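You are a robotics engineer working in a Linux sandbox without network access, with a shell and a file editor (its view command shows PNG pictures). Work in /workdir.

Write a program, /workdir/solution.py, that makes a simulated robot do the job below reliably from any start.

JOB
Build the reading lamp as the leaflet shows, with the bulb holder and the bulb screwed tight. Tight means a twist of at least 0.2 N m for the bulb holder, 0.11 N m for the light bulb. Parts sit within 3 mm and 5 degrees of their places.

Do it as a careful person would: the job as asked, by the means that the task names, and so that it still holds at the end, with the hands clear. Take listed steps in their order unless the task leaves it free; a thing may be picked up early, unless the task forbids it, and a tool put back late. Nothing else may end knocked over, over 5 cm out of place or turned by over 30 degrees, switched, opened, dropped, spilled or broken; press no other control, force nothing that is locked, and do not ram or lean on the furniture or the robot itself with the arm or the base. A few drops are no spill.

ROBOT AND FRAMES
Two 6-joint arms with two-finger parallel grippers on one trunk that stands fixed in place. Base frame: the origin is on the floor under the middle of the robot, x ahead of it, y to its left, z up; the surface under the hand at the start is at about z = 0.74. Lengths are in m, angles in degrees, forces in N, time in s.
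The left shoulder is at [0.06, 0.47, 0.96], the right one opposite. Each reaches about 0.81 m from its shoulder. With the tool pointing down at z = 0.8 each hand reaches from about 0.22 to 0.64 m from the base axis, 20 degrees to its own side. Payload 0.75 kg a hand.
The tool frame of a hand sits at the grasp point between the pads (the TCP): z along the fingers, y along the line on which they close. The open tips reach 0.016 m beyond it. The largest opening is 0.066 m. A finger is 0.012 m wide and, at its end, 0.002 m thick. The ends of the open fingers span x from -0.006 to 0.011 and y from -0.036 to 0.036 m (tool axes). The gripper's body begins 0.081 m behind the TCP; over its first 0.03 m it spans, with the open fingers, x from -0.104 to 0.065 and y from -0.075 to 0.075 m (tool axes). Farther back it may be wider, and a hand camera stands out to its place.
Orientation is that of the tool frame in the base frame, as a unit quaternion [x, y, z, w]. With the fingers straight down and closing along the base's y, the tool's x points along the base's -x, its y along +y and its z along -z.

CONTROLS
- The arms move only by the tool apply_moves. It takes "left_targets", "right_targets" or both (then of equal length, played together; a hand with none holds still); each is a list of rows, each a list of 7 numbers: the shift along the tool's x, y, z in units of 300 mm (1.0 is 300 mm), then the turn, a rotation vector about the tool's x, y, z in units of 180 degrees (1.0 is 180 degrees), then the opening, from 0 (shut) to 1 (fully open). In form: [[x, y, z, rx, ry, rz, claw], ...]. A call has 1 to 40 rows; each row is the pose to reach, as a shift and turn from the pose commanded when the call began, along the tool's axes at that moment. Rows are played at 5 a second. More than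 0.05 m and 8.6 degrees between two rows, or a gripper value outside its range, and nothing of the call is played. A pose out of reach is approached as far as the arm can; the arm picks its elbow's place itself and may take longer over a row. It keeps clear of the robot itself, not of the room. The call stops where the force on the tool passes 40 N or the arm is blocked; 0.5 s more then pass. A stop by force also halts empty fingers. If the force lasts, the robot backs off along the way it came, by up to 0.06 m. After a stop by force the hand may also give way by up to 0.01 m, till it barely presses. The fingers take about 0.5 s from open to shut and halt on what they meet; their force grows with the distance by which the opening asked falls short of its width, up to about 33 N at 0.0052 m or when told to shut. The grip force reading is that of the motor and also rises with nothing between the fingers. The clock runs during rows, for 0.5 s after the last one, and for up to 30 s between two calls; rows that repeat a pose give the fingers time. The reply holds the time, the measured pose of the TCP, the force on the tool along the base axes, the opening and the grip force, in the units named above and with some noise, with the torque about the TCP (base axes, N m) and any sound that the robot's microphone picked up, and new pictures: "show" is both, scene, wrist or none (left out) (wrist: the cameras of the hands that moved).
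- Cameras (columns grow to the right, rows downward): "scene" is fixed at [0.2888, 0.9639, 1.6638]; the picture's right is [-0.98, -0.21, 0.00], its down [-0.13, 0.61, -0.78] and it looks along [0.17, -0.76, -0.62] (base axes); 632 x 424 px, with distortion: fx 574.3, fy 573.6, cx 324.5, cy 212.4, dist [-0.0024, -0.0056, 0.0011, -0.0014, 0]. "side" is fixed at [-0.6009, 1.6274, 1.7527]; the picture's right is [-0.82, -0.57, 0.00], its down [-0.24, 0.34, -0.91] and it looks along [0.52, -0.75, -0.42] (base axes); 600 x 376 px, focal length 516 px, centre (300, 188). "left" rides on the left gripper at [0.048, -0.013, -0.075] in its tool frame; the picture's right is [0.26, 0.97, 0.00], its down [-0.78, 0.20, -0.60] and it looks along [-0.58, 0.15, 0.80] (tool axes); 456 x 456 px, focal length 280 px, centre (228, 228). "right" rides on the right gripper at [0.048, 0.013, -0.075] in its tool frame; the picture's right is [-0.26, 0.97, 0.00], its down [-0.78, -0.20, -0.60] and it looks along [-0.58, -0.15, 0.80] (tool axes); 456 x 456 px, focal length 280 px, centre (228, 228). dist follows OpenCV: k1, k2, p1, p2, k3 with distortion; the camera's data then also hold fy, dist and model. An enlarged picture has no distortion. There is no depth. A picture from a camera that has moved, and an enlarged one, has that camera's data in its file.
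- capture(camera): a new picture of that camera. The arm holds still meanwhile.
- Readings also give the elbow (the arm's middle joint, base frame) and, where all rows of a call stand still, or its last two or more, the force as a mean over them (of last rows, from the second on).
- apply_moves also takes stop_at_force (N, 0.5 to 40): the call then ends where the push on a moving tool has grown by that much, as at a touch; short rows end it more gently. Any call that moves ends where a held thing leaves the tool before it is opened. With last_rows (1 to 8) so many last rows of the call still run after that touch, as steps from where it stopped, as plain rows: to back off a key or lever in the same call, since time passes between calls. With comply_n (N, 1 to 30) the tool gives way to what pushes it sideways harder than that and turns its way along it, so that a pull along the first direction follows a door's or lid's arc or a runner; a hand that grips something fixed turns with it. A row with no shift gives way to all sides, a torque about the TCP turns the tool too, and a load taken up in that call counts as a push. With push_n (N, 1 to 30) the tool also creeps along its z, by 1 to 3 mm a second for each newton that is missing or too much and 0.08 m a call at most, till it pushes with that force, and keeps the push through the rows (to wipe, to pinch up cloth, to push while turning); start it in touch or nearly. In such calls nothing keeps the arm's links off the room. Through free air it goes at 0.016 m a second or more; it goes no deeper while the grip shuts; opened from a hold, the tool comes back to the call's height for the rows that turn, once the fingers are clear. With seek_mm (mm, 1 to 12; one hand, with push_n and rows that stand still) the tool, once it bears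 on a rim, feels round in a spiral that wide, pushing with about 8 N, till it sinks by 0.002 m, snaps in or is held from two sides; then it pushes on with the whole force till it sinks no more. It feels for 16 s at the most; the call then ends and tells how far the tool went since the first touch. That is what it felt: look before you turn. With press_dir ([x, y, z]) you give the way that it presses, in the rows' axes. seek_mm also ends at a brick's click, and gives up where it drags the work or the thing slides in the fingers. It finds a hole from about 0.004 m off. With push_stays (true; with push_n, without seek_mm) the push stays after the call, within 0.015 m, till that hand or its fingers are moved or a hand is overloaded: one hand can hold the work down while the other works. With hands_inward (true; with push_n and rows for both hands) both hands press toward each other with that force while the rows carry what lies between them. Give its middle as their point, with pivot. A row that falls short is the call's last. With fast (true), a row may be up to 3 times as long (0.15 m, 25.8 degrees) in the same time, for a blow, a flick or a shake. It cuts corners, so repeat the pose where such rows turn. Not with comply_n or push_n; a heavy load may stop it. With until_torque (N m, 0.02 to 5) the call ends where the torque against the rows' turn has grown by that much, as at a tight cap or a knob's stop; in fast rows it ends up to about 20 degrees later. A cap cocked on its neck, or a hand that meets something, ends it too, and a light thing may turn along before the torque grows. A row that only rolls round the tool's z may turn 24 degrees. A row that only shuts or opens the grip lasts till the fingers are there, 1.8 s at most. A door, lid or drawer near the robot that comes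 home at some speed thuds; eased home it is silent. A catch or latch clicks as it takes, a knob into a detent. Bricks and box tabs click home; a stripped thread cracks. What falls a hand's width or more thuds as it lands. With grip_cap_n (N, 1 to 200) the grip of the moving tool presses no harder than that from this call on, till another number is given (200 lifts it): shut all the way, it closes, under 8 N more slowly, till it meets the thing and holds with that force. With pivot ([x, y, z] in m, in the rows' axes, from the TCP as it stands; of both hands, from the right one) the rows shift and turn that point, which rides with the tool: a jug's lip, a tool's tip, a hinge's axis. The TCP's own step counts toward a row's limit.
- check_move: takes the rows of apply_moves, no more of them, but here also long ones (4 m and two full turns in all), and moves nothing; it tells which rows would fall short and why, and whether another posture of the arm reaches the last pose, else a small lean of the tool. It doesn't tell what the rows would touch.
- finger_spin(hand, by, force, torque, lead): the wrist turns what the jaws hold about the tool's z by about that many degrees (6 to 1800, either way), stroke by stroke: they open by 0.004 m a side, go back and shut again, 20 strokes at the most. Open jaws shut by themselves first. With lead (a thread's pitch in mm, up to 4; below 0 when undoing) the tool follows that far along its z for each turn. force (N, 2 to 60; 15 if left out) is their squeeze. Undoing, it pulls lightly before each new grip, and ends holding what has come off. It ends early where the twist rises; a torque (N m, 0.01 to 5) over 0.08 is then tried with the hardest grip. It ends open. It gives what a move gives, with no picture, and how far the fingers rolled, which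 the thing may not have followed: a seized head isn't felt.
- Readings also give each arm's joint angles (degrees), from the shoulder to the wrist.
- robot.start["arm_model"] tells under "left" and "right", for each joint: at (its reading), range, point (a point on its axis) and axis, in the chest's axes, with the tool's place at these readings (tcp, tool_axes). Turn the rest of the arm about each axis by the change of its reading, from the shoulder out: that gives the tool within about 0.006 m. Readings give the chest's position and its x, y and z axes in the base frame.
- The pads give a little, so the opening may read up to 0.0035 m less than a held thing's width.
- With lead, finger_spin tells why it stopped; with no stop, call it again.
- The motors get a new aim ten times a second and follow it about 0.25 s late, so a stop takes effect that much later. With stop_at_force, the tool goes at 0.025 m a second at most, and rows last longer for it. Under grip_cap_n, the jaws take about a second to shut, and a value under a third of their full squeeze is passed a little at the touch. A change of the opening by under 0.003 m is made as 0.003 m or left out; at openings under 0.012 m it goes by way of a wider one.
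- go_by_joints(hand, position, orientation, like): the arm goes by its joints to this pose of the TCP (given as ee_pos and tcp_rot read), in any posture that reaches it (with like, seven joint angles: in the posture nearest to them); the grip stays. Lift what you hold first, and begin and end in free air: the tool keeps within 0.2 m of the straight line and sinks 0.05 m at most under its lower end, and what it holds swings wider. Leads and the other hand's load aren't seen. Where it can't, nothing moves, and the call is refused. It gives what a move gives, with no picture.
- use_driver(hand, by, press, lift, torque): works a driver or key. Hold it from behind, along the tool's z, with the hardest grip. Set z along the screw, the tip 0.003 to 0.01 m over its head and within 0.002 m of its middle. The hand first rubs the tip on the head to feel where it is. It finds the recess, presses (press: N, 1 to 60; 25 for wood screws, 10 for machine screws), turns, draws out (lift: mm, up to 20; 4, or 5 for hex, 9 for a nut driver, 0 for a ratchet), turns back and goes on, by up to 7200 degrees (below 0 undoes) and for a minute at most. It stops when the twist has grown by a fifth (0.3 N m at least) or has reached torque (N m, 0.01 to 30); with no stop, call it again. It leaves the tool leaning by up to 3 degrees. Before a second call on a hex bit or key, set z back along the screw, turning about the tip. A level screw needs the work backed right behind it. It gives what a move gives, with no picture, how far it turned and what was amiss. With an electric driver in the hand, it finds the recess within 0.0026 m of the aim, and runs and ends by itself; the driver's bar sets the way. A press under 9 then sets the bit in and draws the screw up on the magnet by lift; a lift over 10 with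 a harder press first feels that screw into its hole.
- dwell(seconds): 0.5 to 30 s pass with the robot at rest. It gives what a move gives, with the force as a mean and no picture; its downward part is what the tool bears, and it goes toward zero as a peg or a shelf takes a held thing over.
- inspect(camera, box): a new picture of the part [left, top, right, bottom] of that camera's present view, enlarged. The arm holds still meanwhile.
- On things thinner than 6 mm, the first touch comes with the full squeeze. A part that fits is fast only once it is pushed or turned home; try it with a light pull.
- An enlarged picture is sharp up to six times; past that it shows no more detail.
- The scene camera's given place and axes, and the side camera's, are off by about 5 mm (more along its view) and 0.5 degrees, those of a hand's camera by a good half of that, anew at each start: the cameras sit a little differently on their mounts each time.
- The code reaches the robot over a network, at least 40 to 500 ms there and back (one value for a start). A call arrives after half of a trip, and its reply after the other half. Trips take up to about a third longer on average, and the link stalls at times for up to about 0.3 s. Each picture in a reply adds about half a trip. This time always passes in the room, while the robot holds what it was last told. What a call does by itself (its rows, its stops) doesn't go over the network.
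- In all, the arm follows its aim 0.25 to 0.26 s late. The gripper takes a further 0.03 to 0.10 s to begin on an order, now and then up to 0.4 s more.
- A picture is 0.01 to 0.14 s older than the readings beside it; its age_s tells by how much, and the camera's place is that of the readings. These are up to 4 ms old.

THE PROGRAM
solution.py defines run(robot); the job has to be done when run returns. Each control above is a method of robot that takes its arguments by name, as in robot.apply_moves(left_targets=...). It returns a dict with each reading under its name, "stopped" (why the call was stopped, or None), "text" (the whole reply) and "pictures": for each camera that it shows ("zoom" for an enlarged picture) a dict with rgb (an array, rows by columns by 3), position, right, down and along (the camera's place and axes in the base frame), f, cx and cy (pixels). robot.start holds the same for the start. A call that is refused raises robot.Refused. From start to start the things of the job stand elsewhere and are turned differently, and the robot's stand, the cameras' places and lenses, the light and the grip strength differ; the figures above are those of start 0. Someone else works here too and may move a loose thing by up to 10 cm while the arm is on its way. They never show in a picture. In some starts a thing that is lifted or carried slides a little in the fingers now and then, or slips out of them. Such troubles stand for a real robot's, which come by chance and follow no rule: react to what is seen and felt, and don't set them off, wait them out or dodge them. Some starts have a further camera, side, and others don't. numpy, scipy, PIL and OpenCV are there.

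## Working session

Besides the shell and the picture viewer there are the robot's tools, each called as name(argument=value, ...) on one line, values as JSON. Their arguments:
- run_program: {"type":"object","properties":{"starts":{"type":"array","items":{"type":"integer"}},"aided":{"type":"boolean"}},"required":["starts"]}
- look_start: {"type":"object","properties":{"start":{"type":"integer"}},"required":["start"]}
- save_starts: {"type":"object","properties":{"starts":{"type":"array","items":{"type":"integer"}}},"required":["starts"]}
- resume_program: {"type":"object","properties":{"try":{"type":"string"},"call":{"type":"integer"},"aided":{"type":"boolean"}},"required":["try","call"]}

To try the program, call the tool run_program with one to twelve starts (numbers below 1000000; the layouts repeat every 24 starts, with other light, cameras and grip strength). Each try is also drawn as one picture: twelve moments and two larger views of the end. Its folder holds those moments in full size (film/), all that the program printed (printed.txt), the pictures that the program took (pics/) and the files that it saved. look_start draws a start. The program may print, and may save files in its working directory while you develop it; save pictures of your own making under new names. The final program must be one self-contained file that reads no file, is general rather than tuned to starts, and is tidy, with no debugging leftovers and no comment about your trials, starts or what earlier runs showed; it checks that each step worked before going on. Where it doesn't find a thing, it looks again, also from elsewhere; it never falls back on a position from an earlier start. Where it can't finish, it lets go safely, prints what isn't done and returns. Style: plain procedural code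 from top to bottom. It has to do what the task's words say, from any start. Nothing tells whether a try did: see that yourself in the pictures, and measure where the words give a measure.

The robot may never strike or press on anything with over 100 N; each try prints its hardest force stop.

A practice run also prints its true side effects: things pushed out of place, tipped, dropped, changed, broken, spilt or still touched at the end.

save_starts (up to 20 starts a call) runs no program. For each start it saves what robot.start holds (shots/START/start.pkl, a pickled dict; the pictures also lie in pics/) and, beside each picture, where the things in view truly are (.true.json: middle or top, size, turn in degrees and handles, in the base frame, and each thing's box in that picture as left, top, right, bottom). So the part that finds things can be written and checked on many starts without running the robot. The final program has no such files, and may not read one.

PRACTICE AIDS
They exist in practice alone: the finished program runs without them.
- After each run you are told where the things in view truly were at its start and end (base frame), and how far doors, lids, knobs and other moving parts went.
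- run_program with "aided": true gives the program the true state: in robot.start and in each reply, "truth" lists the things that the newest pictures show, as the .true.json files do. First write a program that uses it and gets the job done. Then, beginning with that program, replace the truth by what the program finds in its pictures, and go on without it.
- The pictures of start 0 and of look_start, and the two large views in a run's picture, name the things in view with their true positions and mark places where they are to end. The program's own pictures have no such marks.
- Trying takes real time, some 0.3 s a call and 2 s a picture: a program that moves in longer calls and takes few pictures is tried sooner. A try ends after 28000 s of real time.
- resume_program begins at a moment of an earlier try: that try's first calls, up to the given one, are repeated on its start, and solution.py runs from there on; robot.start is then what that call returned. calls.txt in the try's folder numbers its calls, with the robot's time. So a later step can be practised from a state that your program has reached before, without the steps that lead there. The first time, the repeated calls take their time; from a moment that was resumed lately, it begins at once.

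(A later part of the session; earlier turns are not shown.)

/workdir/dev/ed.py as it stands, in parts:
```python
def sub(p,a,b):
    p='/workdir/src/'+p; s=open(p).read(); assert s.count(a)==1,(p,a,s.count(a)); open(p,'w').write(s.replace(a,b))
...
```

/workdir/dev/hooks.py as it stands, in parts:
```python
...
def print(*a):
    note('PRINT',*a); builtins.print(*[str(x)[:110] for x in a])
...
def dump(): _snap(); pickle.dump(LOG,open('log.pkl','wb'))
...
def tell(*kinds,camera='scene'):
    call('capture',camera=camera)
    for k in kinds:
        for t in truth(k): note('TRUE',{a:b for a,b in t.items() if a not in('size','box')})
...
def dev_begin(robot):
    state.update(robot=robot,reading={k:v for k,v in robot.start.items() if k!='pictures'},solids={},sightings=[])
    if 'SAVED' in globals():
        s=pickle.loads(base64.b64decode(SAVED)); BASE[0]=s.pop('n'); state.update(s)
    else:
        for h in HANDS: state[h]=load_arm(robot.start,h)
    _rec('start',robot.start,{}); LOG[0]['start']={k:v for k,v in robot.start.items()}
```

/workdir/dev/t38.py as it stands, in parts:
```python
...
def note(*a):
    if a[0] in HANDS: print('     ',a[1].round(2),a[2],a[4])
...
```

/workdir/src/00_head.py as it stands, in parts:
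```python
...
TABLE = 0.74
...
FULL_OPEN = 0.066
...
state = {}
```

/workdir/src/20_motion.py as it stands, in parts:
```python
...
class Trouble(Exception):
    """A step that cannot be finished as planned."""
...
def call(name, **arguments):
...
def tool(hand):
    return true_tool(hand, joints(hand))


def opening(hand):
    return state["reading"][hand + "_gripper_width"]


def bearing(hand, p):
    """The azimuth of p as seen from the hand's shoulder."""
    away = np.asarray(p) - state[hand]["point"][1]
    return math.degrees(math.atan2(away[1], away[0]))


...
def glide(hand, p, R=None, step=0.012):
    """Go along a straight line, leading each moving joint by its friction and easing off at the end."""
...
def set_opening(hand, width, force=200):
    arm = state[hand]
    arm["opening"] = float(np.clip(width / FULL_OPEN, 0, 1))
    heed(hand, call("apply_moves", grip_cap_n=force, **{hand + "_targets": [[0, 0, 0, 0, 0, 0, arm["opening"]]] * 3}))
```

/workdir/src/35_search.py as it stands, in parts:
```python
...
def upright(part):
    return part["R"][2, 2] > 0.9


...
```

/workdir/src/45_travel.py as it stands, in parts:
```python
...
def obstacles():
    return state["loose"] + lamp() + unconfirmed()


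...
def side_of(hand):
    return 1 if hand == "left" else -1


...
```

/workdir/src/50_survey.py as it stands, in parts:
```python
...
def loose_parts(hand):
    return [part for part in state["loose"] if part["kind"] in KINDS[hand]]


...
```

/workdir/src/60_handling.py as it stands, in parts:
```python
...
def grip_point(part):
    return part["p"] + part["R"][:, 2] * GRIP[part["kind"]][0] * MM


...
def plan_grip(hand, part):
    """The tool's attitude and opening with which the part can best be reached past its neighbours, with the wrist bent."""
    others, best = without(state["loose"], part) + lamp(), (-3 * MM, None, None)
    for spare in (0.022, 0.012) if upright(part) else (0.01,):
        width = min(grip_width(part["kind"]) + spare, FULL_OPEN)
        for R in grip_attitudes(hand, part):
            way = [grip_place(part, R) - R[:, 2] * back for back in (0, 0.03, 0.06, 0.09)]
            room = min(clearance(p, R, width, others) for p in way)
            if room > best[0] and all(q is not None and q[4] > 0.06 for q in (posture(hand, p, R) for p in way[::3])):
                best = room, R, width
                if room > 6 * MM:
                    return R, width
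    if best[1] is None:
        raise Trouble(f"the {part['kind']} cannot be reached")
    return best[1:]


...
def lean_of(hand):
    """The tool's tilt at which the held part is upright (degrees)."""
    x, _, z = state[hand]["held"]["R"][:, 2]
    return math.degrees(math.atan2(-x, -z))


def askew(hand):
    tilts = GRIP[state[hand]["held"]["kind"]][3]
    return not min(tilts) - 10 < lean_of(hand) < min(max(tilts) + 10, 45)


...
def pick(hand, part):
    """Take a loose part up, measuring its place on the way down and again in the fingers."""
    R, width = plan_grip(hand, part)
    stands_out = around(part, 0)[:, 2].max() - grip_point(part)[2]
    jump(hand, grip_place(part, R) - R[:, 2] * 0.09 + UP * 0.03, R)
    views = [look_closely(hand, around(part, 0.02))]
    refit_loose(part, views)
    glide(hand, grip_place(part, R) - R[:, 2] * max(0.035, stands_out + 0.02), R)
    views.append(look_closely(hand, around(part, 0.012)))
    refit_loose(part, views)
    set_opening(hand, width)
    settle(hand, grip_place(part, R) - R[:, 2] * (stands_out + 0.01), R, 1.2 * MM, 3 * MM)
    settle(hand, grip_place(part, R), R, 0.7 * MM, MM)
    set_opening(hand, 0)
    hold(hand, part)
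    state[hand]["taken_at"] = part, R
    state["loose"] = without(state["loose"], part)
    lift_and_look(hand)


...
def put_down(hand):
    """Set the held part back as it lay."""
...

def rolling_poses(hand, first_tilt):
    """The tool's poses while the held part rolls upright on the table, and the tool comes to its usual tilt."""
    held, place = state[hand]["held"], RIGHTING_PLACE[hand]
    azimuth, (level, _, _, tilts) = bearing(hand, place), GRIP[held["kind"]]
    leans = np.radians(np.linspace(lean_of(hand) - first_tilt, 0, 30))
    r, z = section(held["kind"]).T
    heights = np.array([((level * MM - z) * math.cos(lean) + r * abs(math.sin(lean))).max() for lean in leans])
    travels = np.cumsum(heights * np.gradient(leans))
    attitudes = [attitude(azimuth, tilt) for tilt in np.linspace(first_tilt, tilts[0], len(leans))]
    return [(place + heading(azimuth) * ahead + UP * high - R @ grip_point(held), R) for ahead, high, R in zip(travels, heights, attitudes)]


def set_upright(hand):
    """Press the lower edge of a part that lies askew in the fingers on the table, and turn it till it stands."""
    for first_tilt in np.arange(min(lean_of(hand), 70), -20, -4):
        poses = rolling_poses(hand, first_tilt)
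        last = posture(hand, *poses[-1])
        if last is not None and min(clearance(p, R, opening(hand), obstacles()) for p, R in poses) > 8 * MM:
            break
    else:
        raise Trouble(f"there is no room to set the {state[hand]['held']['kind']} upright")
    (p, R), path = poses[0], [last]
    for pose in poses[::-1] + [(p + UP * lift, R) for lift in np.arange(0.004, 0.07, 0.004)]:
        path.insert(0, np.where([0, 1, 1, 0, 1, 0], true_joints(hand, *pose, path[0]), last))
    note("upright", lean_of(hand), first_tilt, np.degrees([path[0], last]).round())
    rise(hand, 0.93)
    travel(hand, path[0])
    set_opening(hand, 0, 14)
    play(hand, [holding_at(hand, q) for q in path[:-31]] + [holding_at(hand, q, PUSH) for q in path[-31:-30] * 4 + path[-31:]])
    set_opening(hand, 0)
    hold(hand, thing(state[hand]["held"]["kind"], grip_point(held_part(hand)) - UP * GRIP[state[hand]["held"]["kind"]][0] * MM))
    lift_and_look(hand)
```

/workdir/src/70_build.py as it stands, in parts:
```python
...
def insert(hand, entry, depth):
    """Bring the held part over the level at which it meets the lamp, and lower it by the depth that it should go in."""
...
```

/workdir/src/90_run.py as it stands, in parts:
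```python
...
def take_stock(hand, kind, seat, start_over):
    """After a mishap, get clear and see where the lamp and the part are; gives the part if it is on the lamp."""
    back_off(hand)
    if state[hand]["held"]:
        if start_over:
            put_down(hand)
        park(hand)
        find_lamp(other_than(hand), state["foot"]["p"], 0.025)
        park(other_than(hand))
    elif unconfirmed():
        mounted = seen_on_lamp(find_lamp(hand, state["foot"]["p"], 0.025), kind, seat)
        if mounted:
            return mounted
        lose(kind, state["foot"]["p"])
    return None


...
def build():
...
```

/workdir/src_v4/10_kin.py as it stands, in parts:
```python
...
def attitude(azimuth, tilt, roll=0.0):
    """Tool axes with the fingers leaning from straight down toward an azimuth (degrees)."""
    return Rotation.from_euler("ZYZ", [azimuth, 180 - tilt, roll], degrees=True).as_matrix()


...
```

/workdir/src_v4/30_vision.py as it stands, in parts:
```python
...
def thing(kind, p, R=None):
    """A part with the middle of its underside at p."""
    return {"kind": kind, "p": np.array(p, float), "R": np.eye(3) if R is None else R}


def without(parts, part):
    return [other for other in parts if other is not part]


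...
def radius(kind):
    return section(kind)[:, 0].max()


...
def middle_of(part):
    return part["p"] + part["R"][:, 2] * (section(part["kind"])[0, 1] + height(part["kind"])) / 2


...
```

```bash
cd /workdir; cat src/70_build.py; cat dev/hooks.py dev/job.py dev/e28.py dev/mk.sh
```

```text
# ---------------------------------------------------------------- the foot

WORK_PLACE = np.array([0.3, -0.08, TABLE])


def rod_grip(p):
    """The right hand's pose that holds the rod of a foot standing at p."""
    R = attitude(bearing("right", p), 65)
    return np.r_[p[:2], TABLE + 0.068] + R[:, 2] * 0.006, R


def slide_foot():
    """Take the rod low down and draw the foot over the table toward the work place."""
    p, R = rod_grip(state["foot"]["p"])
    jump("right", p - R[:, 2] * 0.1 + UP * 0.12, R)
    glide("right", p - R[:, 2] * 0.08, R)
    spot_lamp(look("right"))
    start = state["foot"]["p"]
    settle("right", *rod_grip(start), 1.5 * MM, 3 * MM)
    set_opening("right", 0)
    if not 4 * MM < opening("right") < 12 * MM:
        raise Trouble("the fingers missed the rod")
    p, R = rod_grip(WORK_PLACE + unit(WORK_PLACE - start) * 8 * MM)
    glide("right", p, R, step=0.009)
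    glide("right", tool("right")[0] * (1 - UP) + p * UP)


def fetch_foot():
    """Bring the foot, which is too heavy to lift, to where both hands reach it from above; gives views of it there."""
    centre, within = np.array([0.52, -0.05, TABLE]), 0.15
    for _ in range(7):
        views = find_lamp("right", centre, within)
        if np.linalg.norm(state["foot"]["p"] - WORK_PLACE) < 0.025:
            return views
        try:
            slide_foot()
            within = 0.025
        except Trouble as trouble:
            print(f"Again, as {trouble}.")
            within = 0.15
        centre = tool("right")[0]
        set_opening("right", FULL_OPEN)
        rise("right", 0.96)
        state["foot"] = thing("rod", np.r_[centre[:2], TABLE])
    raise Trouble("the foot could not be brought within reach")


def link_arms(views):
    """Bring both arms into one frame by their views of the foot."""
    foot = thing("rod", np.r_[state["foot"]["p"][:2], TABLE])
    for hand_views, parts in views:
        state["sightings"] += [(view, foot, ray) for view in hand_views for ray in [sight(view, parts, [], (2 * MM, MM))] if ray is not None]
    adjust()
    state["foot"]["p"] = foot["p"]


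# ---------------------------------------------------------------- setting parts on the lamp

# Sideways offsets to try, one after another, where a part does not go in.
NUDGES = np.array([(0, 0, 0), (0, 0, 0), (1, 0, 0), (-1, 0, 0), (0, 1, 0), (0, -1, 0)]) * 1.3 * MM


def tool_for(hand, p):
    """The tool's pose that holds the part upright with its underside at p, the fingers leaning away from the shoulder."""
    held, axis = state[hand]["held"], state["foot"]["R"][:, 2]
    if askew(hand):
        raise Trouble(f"the {held['kind']} has swung in the fingers")
    up = held["R"][:, 2]
    across = unit(np.array([0, 1, 0]) - up * up[1])
    wanted = unit(np.cross(axis, heading(bearing(hand, state["foot"]["p"]))))
    R = np.c_[axis, wanted, np.cross(axis, wanted)] @ np.c_[up, across, np.cross(up, across)].T
    return p - R @ held["p"], R


def carry(hand, level, back, aside):
    """Carry the held part to a height beside the lamp's axis, and see from there that the lamp is in its place."""
    azimuth = bearing(hand, state["foot"]["p"])
    p, R = tool_for(hand, on_axis(level) - heading(azimuth) * back + heading(azimuth + 90 * side_of(hand)) * aside)
    rise(hand, tool(hand)[0][2] + 0.87 - held_part(hand)["p"][2])
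    jump(hand, p, R)
    view = look(hand)
    refit_held(hand, view)
    spot_lamp(view, [held_part(hand)])
    return view


def sight_over(hand, level, views=()):
    """Measure the held part and the lamp under it in one close picture."""
    top = thing("dish", on_axis(level - 0.03))
    view = look_closely(hand, np.vstack([around(held_part(hand), 0.005), around(top, 0), on_axis(level)]))
    refit_held(hand, view)
    share = refit_lamp([*views, view], [held_part(hand)], (3, 2, 1, 0.6))
    note("lamp", share, on_axis(level), np.degrees(state["foot"]["R"][:2, 2]))


def insert(hand, entry, depth):
    """Bring the held part over the level at which it meets the lamp, and lower it by the depth that it should go in."""
    for nudge in NUDGES:
        glide(hand, *tool_for(hand, on_axis(entry + 0.012)))
        sight_over(hand, entry)
        settle(hand, *tool_for(hand, on_axis(entry + 0.004) + nudge))
        glide(hand, *tool_for(hand, on_axis(entry - depth - 0.002) + nudge), step=0.004)
        note("in", entry - level_of(held_part(hand)), depth)
        check_hold(hand)
        if level_of(held_part(hand)) < entry - depth / 2:
            return
    raise Trouble(f"the {state[hand]['held']['kind']} does not go on")


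def withdraw(hand):
    """Let go of the part on the lamp and lift the hand clear of it."""
    top = max(part["p"][2] + height(part["kind"]) for part in [*lamp(), held_part(hand)])
    let_go(hand)
    p, R = tool(hand)
    glide(hand, p * (1 - UP) + UP * max(top + 0.045, p[2]) - R[:, 2] * (1 - UP) * 0.04, step=0.02)


def thread_on(hand, seat):
    """Slip the held part over the rod, and lower it as far as the gripper can follow."""
    kind, tip = state[hand]["held"]["kind"], height("rod")
    view = carry(hand, tip + 0.05, 0.05, 0)
    glide(hand, *tool_for(hand, on_axis(tip + 0.035)))
    sight_over(hand, tip, [view])
    insert(hand, tip, 0.013)
    level = seat + 0.001
    while clearance(*tool_for(hand, on_axis(level)), grip_width(kind), lamp()[:1]) < 0.006 and level < tip - 0.02:
        level += 0.002
    glide(hand, *tool_for(hand, on_axis(level)), step=0.006)
    note("down", level - seat, level_of(held_part(hand)) - level)
    withdraw(hand)


def set_sleeve(hand, seat):
    """Lower the sleeve over the bulb into the dish."""
    top = level_of(lamp()[-1]) + height("bulb")
    carry(hand, top + 0.02, 0.02, 0.07)
    glide(hand, *tool_for(hand, on_axis(top + 0.015)))
    sight_over(hand, top)
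    settle(hand, *tool_for(hand, on_axis(top + 0.008)), 1.5 * MM, 3 * MM)
    insert(hand, seat + 0.01, 0.01)
    withdraw(hand)


def set_shade(hand, seat):
    """Lower the shade till it rests on the sleeve."""
    top = level_of(lamp()[-1]) + height("sleeve")
    carry(hand, top + 0.03, 0.02, 0.13)
    glide(hand, *tool_for(hand, on_axis(top + 0.02)))
    refit_held(hand, look(hand))
    for nudge in NUDGES[1:] * 1.5:
        settle(hand, *tool_for(hand, on_axis(seat + 0.02) + nudge))
        glide(hand, *tool_for(hand, on_axis(seat - 0.002) + nudge), step=0.004)
        note("shade", level_of(held_part(hand)) - seat)
        if level_of(held_part(hand)) < seat + 0.008:
            break
        glide(hand, tool(hand)[0] + UP * 0.008)
    withdraw(hand)


def take_off(hand, part):
    """Lift a part that sits wrongly off the lamp again."""
    home, top = state[hand]["taken_at"], max(each["p"][2] + height(each["kind"]) for each in lamp())
    state["loose"].append(part)
    try:
        pick(hand, part)
    finally:
        state["loose"], state[hand]["taken_at"] = without(state["loose"], part), home
    rise(hand, tool(hand)[0][2] + top + 0.02 - held_part(hand)["p"][2])


# ---------------------------------------------------------------- screwing

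# For each screwed part: the level at which it meets the lamp, how far it slips in before the thread
# takes, the thread's pitch (mm), the twist that counts as tight and the twist to aim for (N m).
THREAD = {"holder": (167, 7, 1.25, 0.2, 0.26), "bulb": (189, 5.5, 2.5, 0.11, 0.16)}
STROKE = 115


def take_mounted(hand, part):
    """Measure a part that stands on its thread, and take it by its middle."""
    view, axis = look_closely(hand, around(part, 0.014)), state["foot"]["R"][:, 2]
    _, (found,) = best_match([view], [part], 8 * MM)
    (found,), share = fit_outline([found], [view], [3 * MM, 3 * MM, MM, 0.02, 0.02, 0.02], np.array([4, 3, 2, 1.2, 0.8, 0.5]) * MM)
    note("regrip", share, found["p"], found["p"] - part["p"], np.degrees(found["R"][:2, 2]))
    if share < 0.45:
        raise Trouble(f"the {part['kind']} is not seen on its thread")
    found = thing(part["kind"], middle_of(found) - axis * height(part["kind"]) / 2, state["foot"]["R"])
    state["foot"]["p"] = state["foot"]["p"] + (found["p"] - on_axis(level_of(found)))
    R = turned(np.cross(axis, tool(hand)[1][:, 2])) @ tool(hand)[1]
    settle(hand, grip_place(found, R), R, tries=4)
    set_opening(hand, 0)
    hold(hand, found)
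    check_hold(hand)


def regrip(hand):
    """Let go of the part being screwed, turn the hand back, and take the part again."""
    part = held_part(hand)
    play(hand, [holding_at(hand, joints(hand))] * 2)
    state[hand]["held"] = None
    set_opening(hand, grip_width(part["kind"]) + 0.02)
    for share in (0.5, 1):
        turn_about(hand, joints(hand), middle_of(part), -state["foot"]["R"][:, 2], (-STROKE - math.degrees(joints(hand)[5])) * share)
    take_mounted(hand, thing(part["kind"], on_axis(level_of(part)), state["foot"]["R"]))


def stroke(hand):
    """Turn the part on till the wrist is at its end, the part is tight or the fingers slip; records the twist that it bore."""
    kind, moments = state[hand]["held"]["kind"], state[hand]["moments"]
    _, _, pitch, _, aim_for = THREAD[kind]
    q, pivot, axis = joints(hand), middle_of(held_part(hand)), -state["foot"]["R"][:, 2]
    twists, slid = [0.0, 0.0], 0.0
    while math.degrees(q[5]) < STROKE and state["twist"][kind] < aim_for and abs(slid) < 2.5 * MM:
        loaded, before = len(twists) < 3 or max(twists[-2:]) > 0.075, held_part(hand)["p"]
        q = turn_about(hand, q, pivot, axis, 5 if loaded else 15, pitch * MM, PUSH)
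        moments.append(state["reading"][hand + "_moment"][2])
        twists.append(moments[-1] - np.median(moments[:30]))
        state["twist"][kind] = max(state["twist"][kind], np.median(twists[-3:]))
        slid = slid + (held_part(hand)["p"] - before) @ tool(hand)[1][:, 0] if loaded else 0.0
    note("stroke", np.round(twists[2:], 2), slid, tool(hand)[0] - true_tool(hand, q)[0])
    check_hold(hand)
    return np.median(twists[-3:])


def tighten(hand):
    """Turn the held part, stroke by stroke, till it is tight."""
    kind, hard_strokes = state[hand]["held"]["kind"], 0
    for _ in range(16):
        hard_strokes += stroke(hand) > 0.12
        if state["twist"][kind] >= THREAD[kind][4] or hard_strokes == 4:
            break
        regrip(hand)
    play(hand, [holding_at(hand, joints(hand))] * 2)
    note("screwed", kind, state["twist"][kind], np.median(state[hand]["moments"][:30]), level_of(held_part(hand)))
    withdraw(hand)


def screw_on(hand, seat):
    """Set the held part on its thread and screw it tight."""
    kind = state[hand]["held"]["kind"]
    entry, slip = np.array(THREAD[kind][:2]) * MM
    view = carry(hand, entry + 0.04, 0.0, 0.04)
    glide(hand, *tool_for(hand, on_axis(entry + 0.03)))
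    sight_over(hand, entry, [view])
    insert(hand, entry, slip)
    state["twist"][kind] = 0.0
    tighten(hand)


def screw_further(hand, part):
    """Come down on a part that stands on its thread, and screw it tight."""
    R = attitude(bearing(hand, part["p"]), 0)
    state["twist"].setdefault(part["kind"], 0.0)
    set_opening(hand, grip_width(part["kind"]) + 0.024)
    jump(hand, grip_place(part, R) + UP * 0.06, R)
    take_mounted(hand, part)
    tighten(hand)

# ======== development hooks (not part of the final program)
import pickle,time,traceback,copy,base64
np.set_printoptions(precision=4,suppress=True,linewidth=200)
LOG=[]; BASE=[0]
_call=call
import builtins
def note(*a):
    with open('notes.txt','a') as f: builtins.print('  #%d'%(len(LOG)-1+BASE[0]),*[(np.round(x,4) if isinstance(x,(np.ndarray,float,np.floating)) else x) for x in a],file=f)
def print(*a):
    note('PRINT',*a); builtins.print(*[str(x)[:110] for x in a])
def _rec(name,r,args):
    rec={k:v for k,v in state['reading'].items() if k not in('arm_model','pictures') and ' times; ' not in k}
    rec['tag']=name; rec['n']=len(LOG)+BASE[0]; rec['args']={k:v for k,v in args.items() if 'targets' not in k}
    rec['errors']={h:state[h]['errors'].copy() for h in HANDS if h in state}
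    rec['pictures']={c:{k:(cv2.imencode('.png',np.ascontiguousarray(v))[1] if k=='rgb' else v) for k,v in p.items()} for c,p in r.get('pictures',{}).items()}
    LOG.append(rec)
def _snap():
    if LOG: LOG[-1]['state']=copy.deepcopy({k:v for k,v in state.items() if k not in('robot','reading','solids','sightings')})
def call(name,**a):
    _snap()
    r=_call(name,**a); _rec(name,r,a)
    if r['stopped']: note('[stopped]',name,r['stopped'])
    return r
def dump(): _snap(); pickle.dump(LOG,open('log.pkl','wb'))
TN={'brass collar':'collar','cherry ball':'ball','brass ring':'ring','marble drum':'drum','cherry cone':'cone','brass dish':'dish','bulb holder':'holder','light bulb':'bulb','opal sleeve':'sleeve','lamp shade':'shade','lamp foot':'rod'}
def truth(kind): return [t for t in state['reading'].get('truth',[]) if TN.get(t['name'])==kind]
def tell(*kinds,camera='scene'):
    call('capture',camera=camera)
    for k in kinds:
        for t in truth(k): note('TRUE',{a:b for a,b in t.items() if a not in('size','box')})
def show(h,tag=''):
    S=state['reading']; note(tag,'t',S['t'],h,'p',np.round(tool(h)[0],4),'F',S[h+'_wrist_force'],'M',S[h+'_moment'],'w',S[h+'_gripper_width'],'g',S[h+'_grip_force'],'q',S[h+'_joint angles'])
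def extra(r):
    return ' | '.join(l for l in r['text'].split('\n') if not l.startswith(('left_','right_','chest','t:','left joints','right joints')))
def dev_begin(robot):
    state.update(robot=robot,reading={k:v for k,v in robot.start.items() if k!='pictures'},solids={},sightings=[])
    if 'SAVED' in globals():
        s=pickle.loads(base64.b64decode(SAVED)); BASE[0]=s.pop('n'); state.update(s)
    else:
        for h in HANDS: state[h]=load_arm(robot.start,h)
    _rec('start',robot.start,{}); LOG[0]['start']={k:v for k,v in robot.start.items()}
_back_off=back_off
def back_off(hand):
    kind=steps_left()[0][0] if steps_left() else 'shade'
    note('MISHAP',kind,'held' if state[hand]['held'] else 'empty',opening(hand),tool(hand)[0],'t',state['reading']['t'])
    _back_off(hand)
    if 'truth' in state['robot'].start: tell(kind,'rod')
_run=run
def run(robot):
    try:
        if 'SAVED' in globals():
            dev_begin(robot); state.setdefault('twist',{})
            for h in HANDS: state[h].setdefault('moments',[]); state[h].setdefault('taken_at',None)
            try: build(); print('The lamp is built.')
            except Trouble as e: print('TROUBLE',e)
        else:
            state['reading']=dict(robot.start); _rec('start',robot.start,{}); LOG[0]['start']=dict(robot.start)
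            _run(robot)
    except Exception: traceback.print_exc()
    finally:
        dump()
# drop the next part on purpose once, then let the job's own loop recover
_pick=pick; DROPS={'bulb':[(-0.006,0.002)]}
def pick(hand,part):
    _pick(hand,part); note('lean',lean_of(hand),grip_point(state[hand]['held'])); tell(part['kind'])
    if DROPS.get(part['kind']):
        dx,dy=DROPS[part['kind']].pop(); glide(hand,tool(hand)[0]+[dx,dy,0.07]); set_opening(hand,FULL_OPEN); call('dwell',seconds=2); tell(part['kind'])
        raise Trouble('dropped for practice')
_su=set_upright
def set_upright(hand):
    _su(hand); note('lean',lean_of(hand),grip_point(state[hand]['held']),opening(hand)); tell(state[hand]['held']['kind'])
class Done(Exception): pass
def screw_on(hand,seat):
    note('would screw on now'); raise Done()
SETTERS['bulb']=screw_on
def run(robot):
    try:
        dev_begin(robot); build()
    except Done: pass
    except Exception: traceback.print_exc()
    finally: dump()
#!/bin/bash
# mk.sh exp.py [run call] : library + hooks + experiment (+ saved state for resume_program)
cd /workdir; cat src/[0-9]*.py dev/hooks.py dev/$1 > solution.py
if [ -n "$2" ]; then python3 - "$2" "$3" >> solution.py <<'P'
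import sys,pickle,base64
L=pickle.load(open(f'/workdir/runs/{sys.argv[1]}/log.pkl','rb')); n=int(sys.argv[2])
s=dict([r for r in L if r['n']==n][0]['state']); s['n']=n
print('SAVED=%r'%base64.b64encode(pickle.dumps(s)))
P
fi
python3 -m py_compile solution.py
```

```bash
cd /workdir; cat dev/ed.py; cat > /tmp/p1.py <<'E'
import sys; sys.path.insert(0,'/workdir/dev')
from ed import *
f='/workdir/src/60_handling.py'
sub(f,'''    if best[1] is None:
        raise Trouble(f"the {part['kind']} cannot be reached")
    return best[1:]
''','''    return best[1:]
''')
sub(f,'''with the wrist bent."""''','''with the wrist bent; or None twice."""''')
sub(f,'''    R, width = plan_grip(hand, part)
    stands_out''','''    R, width = plan_grip(hand, part)
    if R is None:
        raise Trouble(f"the {part['kind']} cannot be reached")
    stands_out''')
sub(f,'''def rolling_poses(''','''def make_way(hand, part):
    """Where a part is hemmed in, take its nearest neighbour to a free place in front of the shoulder."""
    def gap(p, other):
        return np.linalg.norm((middle_of(other) - p)[:2]) - radius(other["kind"])

    neighbours = [other for other in without(loose_parts(hand), part) if upright(other) and gap(middle_of(part), other) < 0.1]
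    if neighbours and plan_grip(hand, part)[0] is None:
        neighbour = min(neighbours, key=lambda other: gap(middle_of(part), other))
        places = [np.array([0.3, y * side_of(hand), TABLE]) for y in (0.28, 0.34, 0.4)]
        place = max(places, key=lambda p: min(gap(p, other) for other in obstacles()))
        pick(hand, neighbour)
        state[hand]["taken_at"] = thing(neighbour["kind"], place), attitude(bearing(hand, place), lean_of(hand))
        put_down(hand)
        raise Trouble(f"the {neighbour['kind']} stood in the way of the {part['kind']}")


def rolling_poses(''')
f='/workdir/src/90_run.py'
sub(f,'''                    pick(hand, part)
''','''                    make_way(hand, part)
                    pick(hand, part)
''')
sub(f,'''        if start_over:
''','''        if start_over or state[hand]["held"]["kind"] != kind:
''')
E
python3 /tmp/p1.py; cd dev; ./mk.sh e28.py 032_start17 465; cat ../runs/037_start17/notes.txt | head -30
```

```text
def sub(p,a,b):
    p='/workdir/src/'+p; s=open(p).read(); assert s.count(a)==1,(p,a,s.count(a)); open(p,'w').write(s.replace(a,b))
def between(p,a,b,new):
    p='/workdir/src/'+p; s=open(p).read(); i=s.index(a); j=s.index(b,i) if b else len(s); open(p,'w').write(s[:i]+new+s[j:])
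  #465 ===== bulb
  #469 refit bulb 0.8053 [ 0.4641 -0.4127  0.7504] [-0.0001  0.0002  0.0004] [0. 0. 1.]
  #471 refit bulb 0.8248 [ 0.4641 -0.4128  0.7501] [ 0.     -0.0001 -0.0004] [0. 0. 1.]
  #481 held bulb 0.7004 [-0.      0.0003 -0.0003] tilt [-0.3328  0.2188] 0.0304
  #481 lean -0.3781 [ 0.0013 -0.0001  0.0094]
  #482 TRUE {'name': 'light bulb', 'centre': [0.467, -0.414, 0.81], 'yaw': 3.0, 'tilt': 0, 'foot_top_z': [0.781, 0.84]}
  #486 TRUE {'name': 'light bulb', 'centre': [0.566, -0.349, 0.759], 'yaw': -166.0, 'tilt': 75, 'foot_top_z': [0.733, 0.785]}
  #486 PRINT Looking again, as dropped for practice.
  #491 found bulb [ 0.459 -0.41   0.75 ] [ 0.5501 -0.3618  0.75  ]
  #491 lost 0.4762 [ 0.5729 -0.3245  0.752 ] [-0.1699 -0.9633  0.2079]
  #495 studied bulb [(0.74, array([ 0.28, -0.93,  0.25])), (0.74, array([ 0.28, -0.93,  0.25])), (0.74, array([ 0.28, -0.93,  0.25])), (0.56, array([ 0.1 , -0.86,  0.51]))] 0.3138
  #495 PRINT Looking again, as the bulb cannot be reached.
  #499 lost 0.6356 [ 0.5566 -0.3567  0.75  ] [0. 0. 1.]
  #503 studied bulb [(0.76, array([ 0.28, -0.93,  0.24])), (0.76, array([ 0.28, -0.93,  0.24])), (0.76, array([ 0.28, -0.93,  0.24])), (0.6, array([ 0.11, -0.87,  0.49]))] 0.3333
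  #503 PRINT Looking again, as the bulb cannot be reached.
  #507 lost 0.6117 [ 0.5565 -0.3566  0.75  ] [0. 0. 1.]
  #511 studied bulb [(0.74, array([ 0.28, -0.93,  0.24])), (0.74, array([ 0.28, -0.93,  0.23])), (0.74, array([ 0.28, -0.93,  0.23])), (0.59, array([ 0.1 , -0.86,  0.49]))] 0.3188
  #511 PRINT Looking again, as the bulb cannot be reached.
  #515 lost 0.6269 [ 0.5564 -0.3564  0.75  ] [0. 0. 1.]
  #519 studied bulb [(0.71, array([ 0.28, -0.93,  0.23])), (0.71, array([ 0.28, -0.93,  0.23])), (0.71, array([ 0.28, -0.93,  0.23])), (0.71, array([ 0.28, -0.93,  0.23]))] 0.3174
  #519 PRINT Looking again, as the bulb cannot be reached.
  #523 lost 0.6348 [ 0.5566 -0.3564  0.75  ] [0. 0. 1.]
  #527 studied bulb [(0.76, array([ 0.28, -0.93,  0.24])), (0.76, array([ 0.28, -0.93,  0.24])), (0.76, array([ 0.28, -0.93,  0.24])), (0.76, array([ 0.29, -0.93,  0.24]))] 0.3398
  #527 PRINT Looking again, as the bulb cannot be reached.
  #531 lost 0.6491 [ 0.5562 -0.3564  0.75  ] [0. 0. 1.]
  #535 studied bulb [(0.77, array([ 0.28, -0.93,  0.24])), (0.77, array([ 0.28, -0.93,  0.24])), (0.77, array([ 0.28, -0.93,  0.24])), (0.77, array([ 0.28, -0.93,  0.24]))] 0.3402
  #535 PRINT Looking again, as the bulb cannot be reached.
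  #539 lost 0.6255 [ 0.5567 -0.3566  0.75  ] [0. 0. 1.]
  #543 studied bulb [(0.67, array([ 0.28, -0.92,  0.26])), (0.67, array([ 0.28, -0.93,  0.26])), (0.67, array([ 0.28, -0.92,  0.26])), (0.56, array([ 0.09, -0.85,  0.51]))] 0.3122
  #543 PRINT Looking again, as the bulb cannot be reached.Traceback (most recent call last):
  File "/tmp/p1.py", line 4, in <module>
    sub(f,'''    if best[1] is None:
    ~~~^^^^^^^^^^^^^^^^^^^^^^^^^^^^^
            raise Trouble(f"the {part['kind']} cannot be reached")
            ^^^^^^^^^^^^^^^^^^^^^^^^^^^^^^^^^^^^^^^^^^^^^^^^^^^^^^
        return best[1:]
        ^^^^^^^^^^^^^^^
    ''','''    return best[1:]
    ^^^^^^^^^^^^^^^^^^^^^^^^^^
    ''')
    ^^^^
  File "/workdir/dev/ed.py", line 2, in sub
    p='/workdir/src/'+p; s=open(p).read(); assert s.count(a)==1,(p,a,s.count(a)); open(p,'w').write(s.replace(a,b))
                           ~~~~^^^
FileNotFoundError: [Errno 2] No such file or directory: '/workdir/src//workdir/src/60_handling.py'
```

```bash
cd /workdir; sed -i "s#'/workdir/src/60_handling.py'#'60_handling.py'#; s#'/workdir/src/90_run.py'#'90_run.py'#" /tmp/p1.py; python3 /tmp/p1.py; cd dev; ./mk.sh e28.py 032_start17 465
```

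```text
(no output)
```

resume_program(try="032_start17", call=465, aided=true)

```text
start 17: the program ran to its end; ended at 877 s after 50 calls; force stops 0; side effects: lamp bulb is still touched; picture: runs/038_start17/film.png
truly, at the start (base frame, m): lamp foot middle [0.549, -0.069, 0.823], turned -56.0 degrees; brass collar middle [0.57, 0.198, 0.752], turned 0.0 degrees; cherry ball middle [0.67, 0.287, 0.764], turned 0.0 degrees; brass ring middle [0.47, 0.198, 0.751], turned 0.0 degrees; marble drum middle [0.67, 0.197, 0.758], turned 0.0 degrees; brass ring middle [0.57, 0.288, 0.751], turned 0.0 degrees; cherry cone middle [0.47, 0.288, 0.76], turned 0.0 degrees; brass dish middle [0.451, -0.315, 0.753], turned 3.0 degrees; opal sleeve middle [0.531, -0.31, 0.794], turned 3.0 degrees; lamp shade middle [0.647, -0.353, 0.775], turned 3.0 degrees; bulb holder middle [0.532, -0.41, 0.763], turned 3.0 degrees; light bulb middle [0.467, -0.414, 0.779], turned 3.0 degrees; grey bead tray middle [0.57, 0.243, 0.747], turned -90.0 degrees; grey shade tray middle [0.569, -0.358, 0.752], turned -87.0 degrees
truly, at the end (base frame, m): lamp foot middle [0.294, -0.089, 0.823], turned -33.0 degrees; brass collar middle [0.294, -0.089, 0.776], turned -41.0 degrees; cherry ball middle [0.293, -0.089, 0.8], turned -52.0 degrees; brass ring middle [0.294, -0.088, 0.823], turned -27.0 degrees; marble drum middle [0.294, -0.089, 0.84], turned -45.0 degrees; brass ring middle [0.294, -0.088, 0.858], turned -51.0 degrees; cherry cone middle [0.294, -0.088, 0.877], turned -48.0 degrees; brass dish middle [0.294, -0.089, 0.898], turned 34.0 degrees; opal sleeve middle [0.531, -0.309, 0.794], turned 3.0 degrees; lamp shade middle [0.647, -0.353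, 0.775], turned 3.0 degrees; bulb holder middle [0.294, -0.089, 0.912], turned 21.0 degrees; light bulb middle [0.485, -0.153, 0.8], turned 169.0 degrees; grey shade tray middle [0.569, -0.358, 0.752], turned -87.0 degrees; divider middle [0.385, 0.543, 0.784], turned -90.0 degrees; divider middle [0.385, 0.591, 0.784], turned -90.0 degrees; spindle middle [0.495, 0.54, 0.796], turned 0.0 degrees
Looking again, as dropped for practice.
```

```bash
cd /workdir; cat runs/038_start17/notes.txt; cat runs/038_start17/calls.txt | tail -52 | cut -c1-150
```

```text
  #465 ===== bulb
  #469 refit bulb 0.7973 [ 0.4643 -0.413   0.7507] [ 0.0001 -0.0001  0.0007] [0. 0. 1.]
  #471 refit bulb 0.7963 [ 0.4644 -0.413   0.7498] [ 0.0001 -0.     -0.0009] [-0. -0.  1.]
  #479 held bulb 0.7496 [-0.0002 -0.0001  0.0002] tilt [-0.4533 -0.1902] 0.0304
  #479 lean -0.2136 [0.0012 0.     0.009 ]
  #480 TRUE {'name': 'light bulb', 'centre': [0.468, -0.414, 0.81], 'yaw': 3.0, 'tilt': 0, 'foot_top_z': [0.781, 0.84]}
  #484 TRUE {'name': 'light bulb', 'centre': [0.527, -0.365, 0.759], 'yaw': -163.0, 'tilt': 77, 'foot_top_z': [0.73, 0.788]}
  #484 PRINT Looking again, as dropped for practice.
  #489 found bulb [ 0.4588 -0.4106  0.75  ] [ 0.507  -0.3553  0.75  ]
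  #489 lost 0.5425 [ 0.5299 -0.3926  0.752 ] [-0.1699  0.9633  0.2079]
  #493 studied bulb [(0.67, array([-0.08,  0.97,  0.24])), (0.67, array([-0.08,  0.97,  0.24])), (0.67, array([-0.08,  0.97,  0.24])), (0.67, array([-0.08,  0.97,  0.24]))] 0.2457
  #495 refit bulb 0.5299 [ 0.5259 -0.3923  0.7528] [-0.0003  0.0001  0.    ] [-0.0766  0.9689  0.2354]
  #497 refit bulb 0.5629 [ 0.5258 -0.3922  0.7525] [-0.0001  0.0001 -0.0003] [-0.0753  0.969   0.2352]
  #504 held bulb 0.558 [ 0.0006  0.     -0.0003] tilt [-3.2034 55.5529] 0.0298
  #504 lean 90.9649 [ 0.001  -0.0004  0.0093]
  #505 TRUE {'name': 'light bulb', 'centre': [0.53, -0.365, 0.79], 'yaw': -164.0, 'tilt': 76, 'foot_top_z': [0.761, 0.819]}
  #505 upright 90.9649 66 [[ 37.  30. 118.  -0. -35.   5.]
 [ 37.  48.  67.  -0.  64.   5.]]
  #514 held bulb 0.7939 [-0.0014 -0.003   0.0086] tilt [7.8533 9.2551] 0.028
  #514 lean 11.2691 [-0.0046 -0.0001  0.0016] 0.028
  #515 TRUE {'name': 'light bulb', 'centre': [0.485, -0.153, 0.8], 'yaw': 169.0, 'tilt': 12, 'foot_top_z': [0.767, 0.834]}
  #515 would screw on now
464 775.5 s apply_moves
465 776.5 s capture
466 778.3 s go_by_joints
467 778.5 s capture
468 779.8 s go_by_joints
469 779.9 s inspect
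470 783.9 s apply_moves
471 784.0 s inspect
472 785.5 s apply_moves
473 787.4 s apply_moves
474 789.6 s apply_moves
475 791.2 s apply_moves
476 792.8 s apply_moves
477 794.2 s apply_moves
478 796.5 s apply_moves
479 796.6 s inspect
480 796.8 s capture
481 800.3 s apply_moves
482 801.7 s apply_moves
483 804.3 s dwell
484 804.4 s capture
485 805.7 s apply_moves
486 807.9 s apply_moves
487 809.9 s apply_moves
488 811.0 s go_by_joints
489 811.1 s capture
490 826.9 s go_by_joints
491 827.0 s inspect
492 828.9 s go_by_joints
493 829.1 s inspect
494 835.1 s go_by_joints
495 835.2 s inspect
496 839.2 s apply_moves
497 839.3 s inspect
498 841.0 s apply_moves
499 842.8 s apply_moves
500 845.0 s apply_moves
501 846.6 s apply_moves
502 848.0 s apply_moves
503 850.4 s apply_moves
504 850.5 s inspect
505 851.5 s capture
506 855.3 s apply_moves
507 857.9 s go_by_joints
508 859.6 s go_by_joints
509 860.8 s apply_moves
510 870.0 s apply_moves
511 873.0 s apply_moves
512 874.2 s apply_moves
513 876.5 s apply_moves
514 876.6 s inspect
515 876.8 s capture
```

View /workdir/runs/038_start17/film.png

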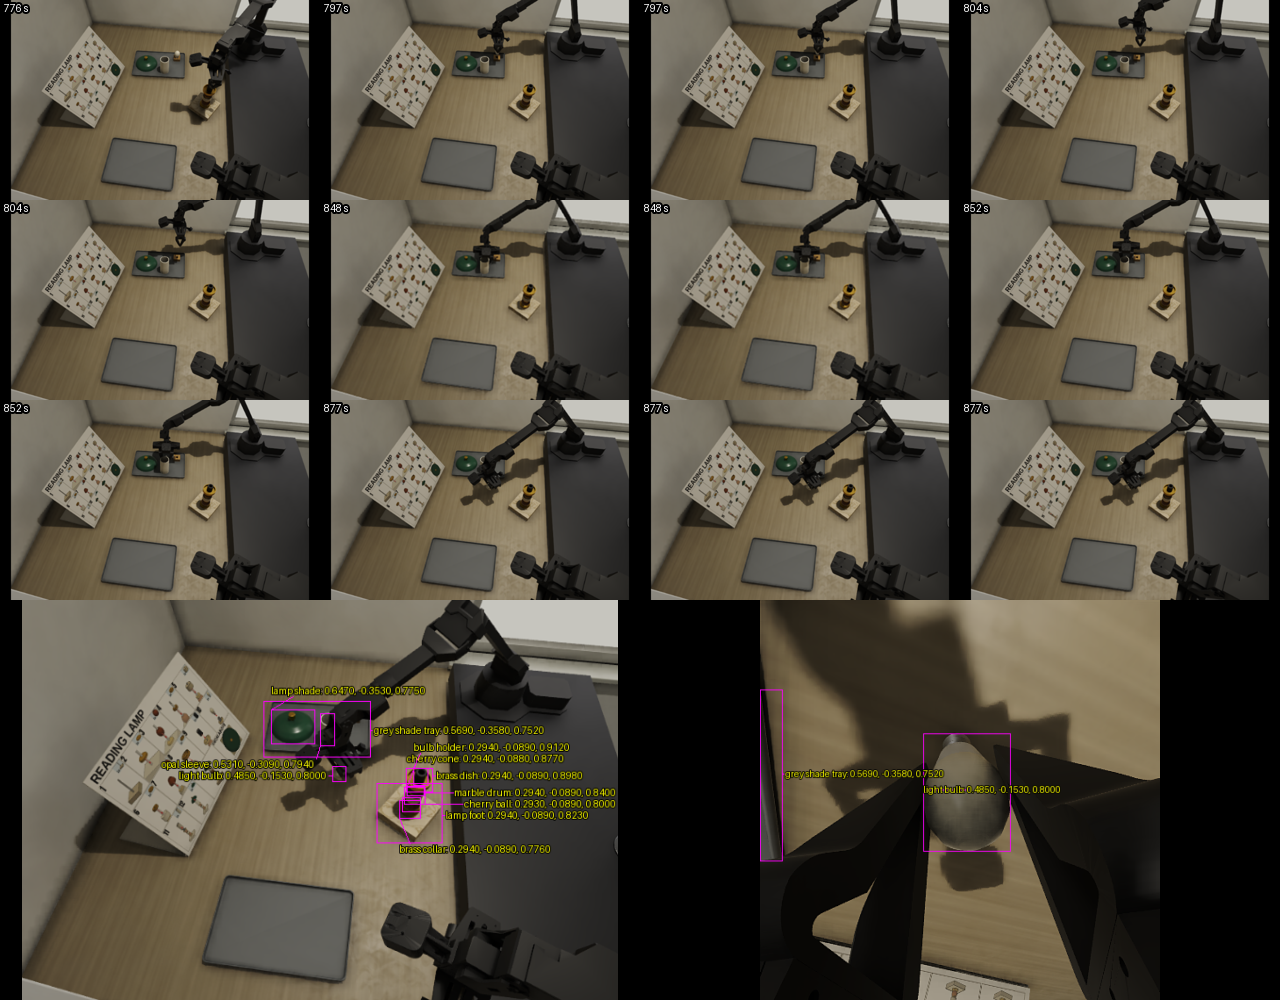

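```bash
cd /workdir; cat > /tmp/p1.py <<'E'
import sys; sys.path.insert(0,'/workdir/dev')
from ed import *
f='60_handling.py'
sub(f,'min(tilts) - 10 < lean_of(hand) < min(max(tilts) + 10, 45)','min(tilts) - 16 < lean_of(hand) < min(max(tilts) + 16, 45)')
sub(f,'set_opening(hand, 0, 14)','set_opening(hand, 0, 20)')
E
python3 /tmp/p1.py; cd dev; cat > e29.py <<'E'
# drop the next part on purpose once, then let the job's own loop recover
_pick=pick; DROPS={'bulb':[(-0.006,0.002)]}; LAST='bulb'
def pick(hand,part):
    _pick(hand,part); note('lean',lean_of(hand),grip_point(state[hand]['held'])); tell(part['kind'])
    if DROPS.get(part['kind']):
        dx,dy=DROPS[part['kind']].pop(); glide(hand,tool(hand)[0]+[dx,dy,0.07]); set_opening(hand,FULL_OPEN); call('dwell',seconds=2); tell(part['kind'])
        raise Trouble('dropped for practice')
_su=set_upright
def set_upright(hand):
    _su(hand); note('lean',lean_of(hand),grip_point(state[hand]['held']),opening(hand)); tell(state[hand]['held']['kind'])
class Done(Exception): pass
_ap=add_part
def add_part(hand,kind,seat):
    _ap(hand,kind,seat); tell(kind,'rod')
    if kind==LAST: raise Done()
def run(robot):
    try:
        dev_begin(robot); build()
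    except Done: pass
    except Exception: traceback.print_exc()
    finally: dump()
E
./mk.sh e29.py 032_start17 465
```

```text
(no output)
```

resume_program(try="032_start17", call=465, aided=true)

```text
start 17: the program ran to its end; ended at 1111 s after 209 calls; force stops 0; side effects: none; picture: runs/039_start17/film.png
truly, at the start (base frame, m): lamp foot middle [0.549, -0.069, 0.823], turned -56.0 degrees; brass collar middle [0.57, 0.198, 0.752], turned 0.0 degrees; cherry ball middle [0.67, 0.287, 0.764], turned 0.0 degrees; brass ring middle [0.47, 0.198, 0.751], turned 0.0 degrees; marble drum middle [0.67, 0.197, 0.758], turned 0.0 degrees; brass ring middle [0.57, 0.288, 0.751], turned 0.0 degrees; cherry cone middle [0.47, 0.288, 0.76], turned 0.0 degrees; brass dish middle [0.451, -0.315, 0.753], turned 3.0 degrees; opal sleeve middle [0.531, -0.31, 0.794], turned 3.0 degrees; lamp shade middle [0.647, -0.353, 0.775], turned 3.0 degrees; bulb holder middle [0.532, -0.41, 0.763], turned 3.0 degrees; light bulb middle [0.467, -0.414, 0.779], turned 3.0 degrees; grey bead tray middle [0.57, 0.243, 0.747], turned -90.0 degrees; grey shade tray middle [0.569, -0.358, 0.752], turned -87.0 degrees
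truly, at the end (base frame, m): lamp foot middle [0.294, -0.089, 0.823], turned -33.0 degrees; brass collar middle [0.294, -0.089, 0.776], turned -41.0 degrees; cherry ball middle [0.293, -0.089, 0.8], turned -53.0 degrees; brass ring middle [0.293, -0.089, 0.823], turned -28.0 degrees; marble drum middle [0.294, -0.089, 0.84], turned -46.0 degrees; brass ring middle [0.294, -0.089, 0.858], turned -52.0 degrees; cherry cone middle [0.294, -0.089, 0.877], turned -49.0 degrees; brass dish middle [0.294, -0.089, 0.898], turned 33.0 degrees; opal sleeve middle [0.531, -0.31, 0.794], turned 3.0 degrees; lamp shade middle [0.647, -0.353, 0.775], turned 3.0 degrees; bulb holder middle [0.294, -0.089, 0.912], turned 20.0 degrees; light bulb middle [0.294, -0.089, 0.945], turned 96.0 degrees; brass finial middle [0.275, 0.53, 0.754], turned 0.0 degrees; spindle middle [0.495, 0.54, 0.796], turned 0.0 degrees; brass finial middle [0.275, 0.58, 0.754], turned 0.0 degrees; spindle middle [0.495, 0.59, 0.796], turned 0.0 degrees
Looking again, as dropped for practice.
Looking again, as the robot refused a move (it found no way there; nothing moved).
```

```bash
cd /workdir; cut -c1-220 runs/039_start17/notes.txt
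```

```text
  #465 ===== bulb
  #469 refit bulb 0.8033 [ 0.4644 -0.413   0.7505] [ 0.0002 -0.0002  0.0005] [0. 0. 1.]
  #471 refit bulb 0.7863 [ 0.4645 -0.4131  0.7497] [ 0.0001 -0.     -0.0008] [-0.  0.  1.]
  #477 held bulb 0.7451 [-0.0002 -0.0003  0.0004] tilt [-0.5986 -0.1354] 0.0304
  #477 lean -0.4638 [ 0.0018 -0.0001  0.0084]
  #478 TRUE {'name': 'light bulb', 'centre': [0.467, -0.414, 0.81], 'yaw': 3.0, 'tilt': 0, 'foot_top_z': [0.78, 0.84]}
  #482 TRUE {'name': 'light bulb', 'centre': [0.501, -0.384, 0.759], 'yaw': 13.0, 'tilt': 75, 'foot_top_z': [0.73, 0.789]}
  #482 PRINT Looking again, as dropped for practice.
  #487 found bulb [ 0.4589 -0.4119  0.75  ] [ 0.4928 -0.394   0.75  ]
  #487 lost 0.4854 [ 0.4855 -0.3583  0.752 ] [ 0.4891 -0.8471  0.2079]
  #491 studied bulb [(0.65, array([ 0.55, -0.8 ,  0.25])), (0.65, array([ 0.55, -0.8 ,  0.25])), (0.64, array([ 0.55, -0.79,  0.26])), (0.64, array([ 0.55, -0.79,  0.26]))] 0.2821
  #493 refit bulb 0.6334 [ 0.4827 -0.3609  0.7496] [ 0.0005 -0.0014 -0.003 ] [ 0.5368 -0.7632  0.3596]
  #495 refit bulb 0.5199 [ 0.4824 -0.3605  0.7491] [-0.0003  0.0004 -0.0005] [ 0.5375 -0.7623  0.3607]
  #510 held bulb 0.5484 [0.0006 0.0022 0.003 ] tilt [ 32.4912 -44.7322] 0.0294
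  #510 lean 50.4588 [ 0.0009 -0.0011  0.0167]
  #511 TRUE {'name': 'light bulb', 'centre': [0.502, -0.383, 0.789], 'yaw': 14.0, 'tilt': 74, 'foot_top_z': [0.759, 0.818]}
  #511 upright 50.4588 50.4588 [[ 37.  25. 112.  -0.  -8.   5.]
 [ 37.  51.  59.  -0.  69.   5.]]
  #513 PRINT Looking again, as the robot refused a move (it found no way there; nothing moved).
  #516 lamp found [ 0.2911 -0.0899  0.7378]
  #518 lamp found [ 0.2912 -0.0896  0.739 ]
  #519 upright 50.4588 50.4588 [[ 37.  25. 112.  -0.  -8.   5.]
 [ 37.  51.  59.  -0.  69.   5.]]
  #526 held bulb 0.6987 [-0.0063 -0.003   0.0047] tilt [9.0421 7.3934] 0.0292
  #526 lean 11.6233 [-0.0008  0.0005  0.0128] 0.0292
  #527 TRUE {'name': 'light bulb', 'centre': [0.501, -0.141, 0.802], 'yaw': 73.0, 'tilt': 12, 'foot_top_z': [0.768, 0.835]}
  #530 held bulb 0.6949 [ 0.0001  0.001  -0.002 ] tilt [0.7727 1.1911] 0.0292
  #530 lamp [0.5891788005828857, 0.5881048440933228] [ 0.0004  0.0024 -0.0007]
  #532 held bulb 0.5812 [ 0.0003 -0.0003  0.0012] tilt [-0.3455  0.4049] 0.0292
  #532 lamp 0.5063 [ 0.2908 -0.0878  0.9278] [-0.1341 -0.0462]
  #534 held bulb 0.5877 [-0.0001 -0.0001 -0.0006] tilt [0.3579 0.4488] 0.0292
  #534 lamp 0.4909 [ 0.2903 -0.0881  0.9289] [-0.3081 -0.0336]
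  #537 in 0.0062 0.0055
  #550 stroke [ 0.   -0.01  0.07  0.01  0.09  0.08  0.06  0.11  0.07  0.13  0.13  0.12  0.13] -0.001 [ 0.0015 -0.0014 -0.0005]
  #555 regrip 0.8131 [ 0.2907 -0.0883  0.9228] [ 0.0004 -0.0002  0.0014] [-0.0308 -0.1558]
  #576 stroke [ 0.05  0.    0.01 -0.02 -0.03 -0.01  0.02  0.02  0.02 -0.02  0.    0.01 -0.03  0.   -0.04  0.  ] 0.0 [ 0.0011 -0.0017 -0.0011]
  #581 regrip 0.7945 [ 0.2906 -0.0886  0.9212] [-0.0003 -0.0002  0.0011] [-0.0115 -0.1261]
  #602 stroke [ 0.    0.   -0.02 -0.04  0.04  0.05  0.02  0.01  0.03 -0.02 -0.01 -0.03 -0.01 -0.03 -0.02 -0.02] 0.0 [ 0.0017 -0.0012 -0.0012]
  #607 regrip 0.7979 [ 0.2906 -0.0883  0.9194] [-0.0002  0.0003  0.0011] [ 0.0126 -0.2517]
  #626 stroke [ 0.01 -0.01  0.02  0.07  0.04  0.04  0.02  0.    0.05  0.01  0.    0.02  0.02  0.   -0.01 -0.02] 0.0 [ 0.0013 -0.0017 -0.0011]
  #631 regrip 0.8017 [ 0.2906 -0.0883  0.9175] [-0.0002  0.0001  0.0008] [-0.0691 -0.214 ]
  #652 stroke [ 0.02  0.05  0.02  0.04  0.04  0.04 -0.01  0.05 -0.01  0.01 -0.02 -0.01  0.02  0.03 -0.02  0.01] 0.0 [ 0.001  -0.0019 -0.0007]
  #657 regrip 0.8108 [ 0.2905 -0.0885  0.9156] [-0.0002 -0.0001  0.0004] [-0.0028 -0.2339]
  #667 stroke [-0.01  0.01  0.1   0.06  0.12  0.17  0.21] 0.0002 [-0.0004 -0.0006 -0.0001]
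  #668 screwed bulb 0.17 0.04 0.1753
  #672 on lamp bulb 0.8025 [-0.0001 -0.0006  0.0022] [-0.1596 -0.1415]
  #673 TRUE {'name': 'light bulb', 'centre': [0.294, -0.089, 0.945], 'yaw': 96.0, 'tilt': 0, 'foot_top_z': [0.915, 0.974]}
  #673 TRUE {'name': 'lamp foot', 'centre': [0.294, -0.089, 0.823], 'yaw': -33.0, 'tilt': 0, 'foot_top_z': [0.74, 0.907]}
```

```bash
cd /workdir; cat > /tmp/p1.py <<'E'
import sys; sys.path.insert(0,'/workdir/dev')
from ed import *
sub('70_build.py','''    state["twist"].setdefault(part["kind"], 0.0)
''','''    state["twist"][part["kind"]] = 0.0
''')
E
python3 /tmp/p1.py; cd dev; cat > e30.py <<'E'
# make way twice for a make-believe part between sleeve and shade, then finish
_pg=plan_grip
def plan_grip(hand,part):
    return (None,None) if part.get('fake') else _pg(hand,part)
def run(robot):
    try:
        dev_begin(robot)
        for _ in range(2):
            fake=thing('bulb',[0.575,-0.35,0.75]); fake['fake']=True
            try: make_way('right',fake)
            except Trouble as e: print(e)
            tell('sleeve','shade')
        build(); tell('sleeve','shade','rod')
    except Exception: traceback.print_exc()
    finally: dump()
E
./mk.sh e30.py 032_start17 614
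```

```text
(no output)
```

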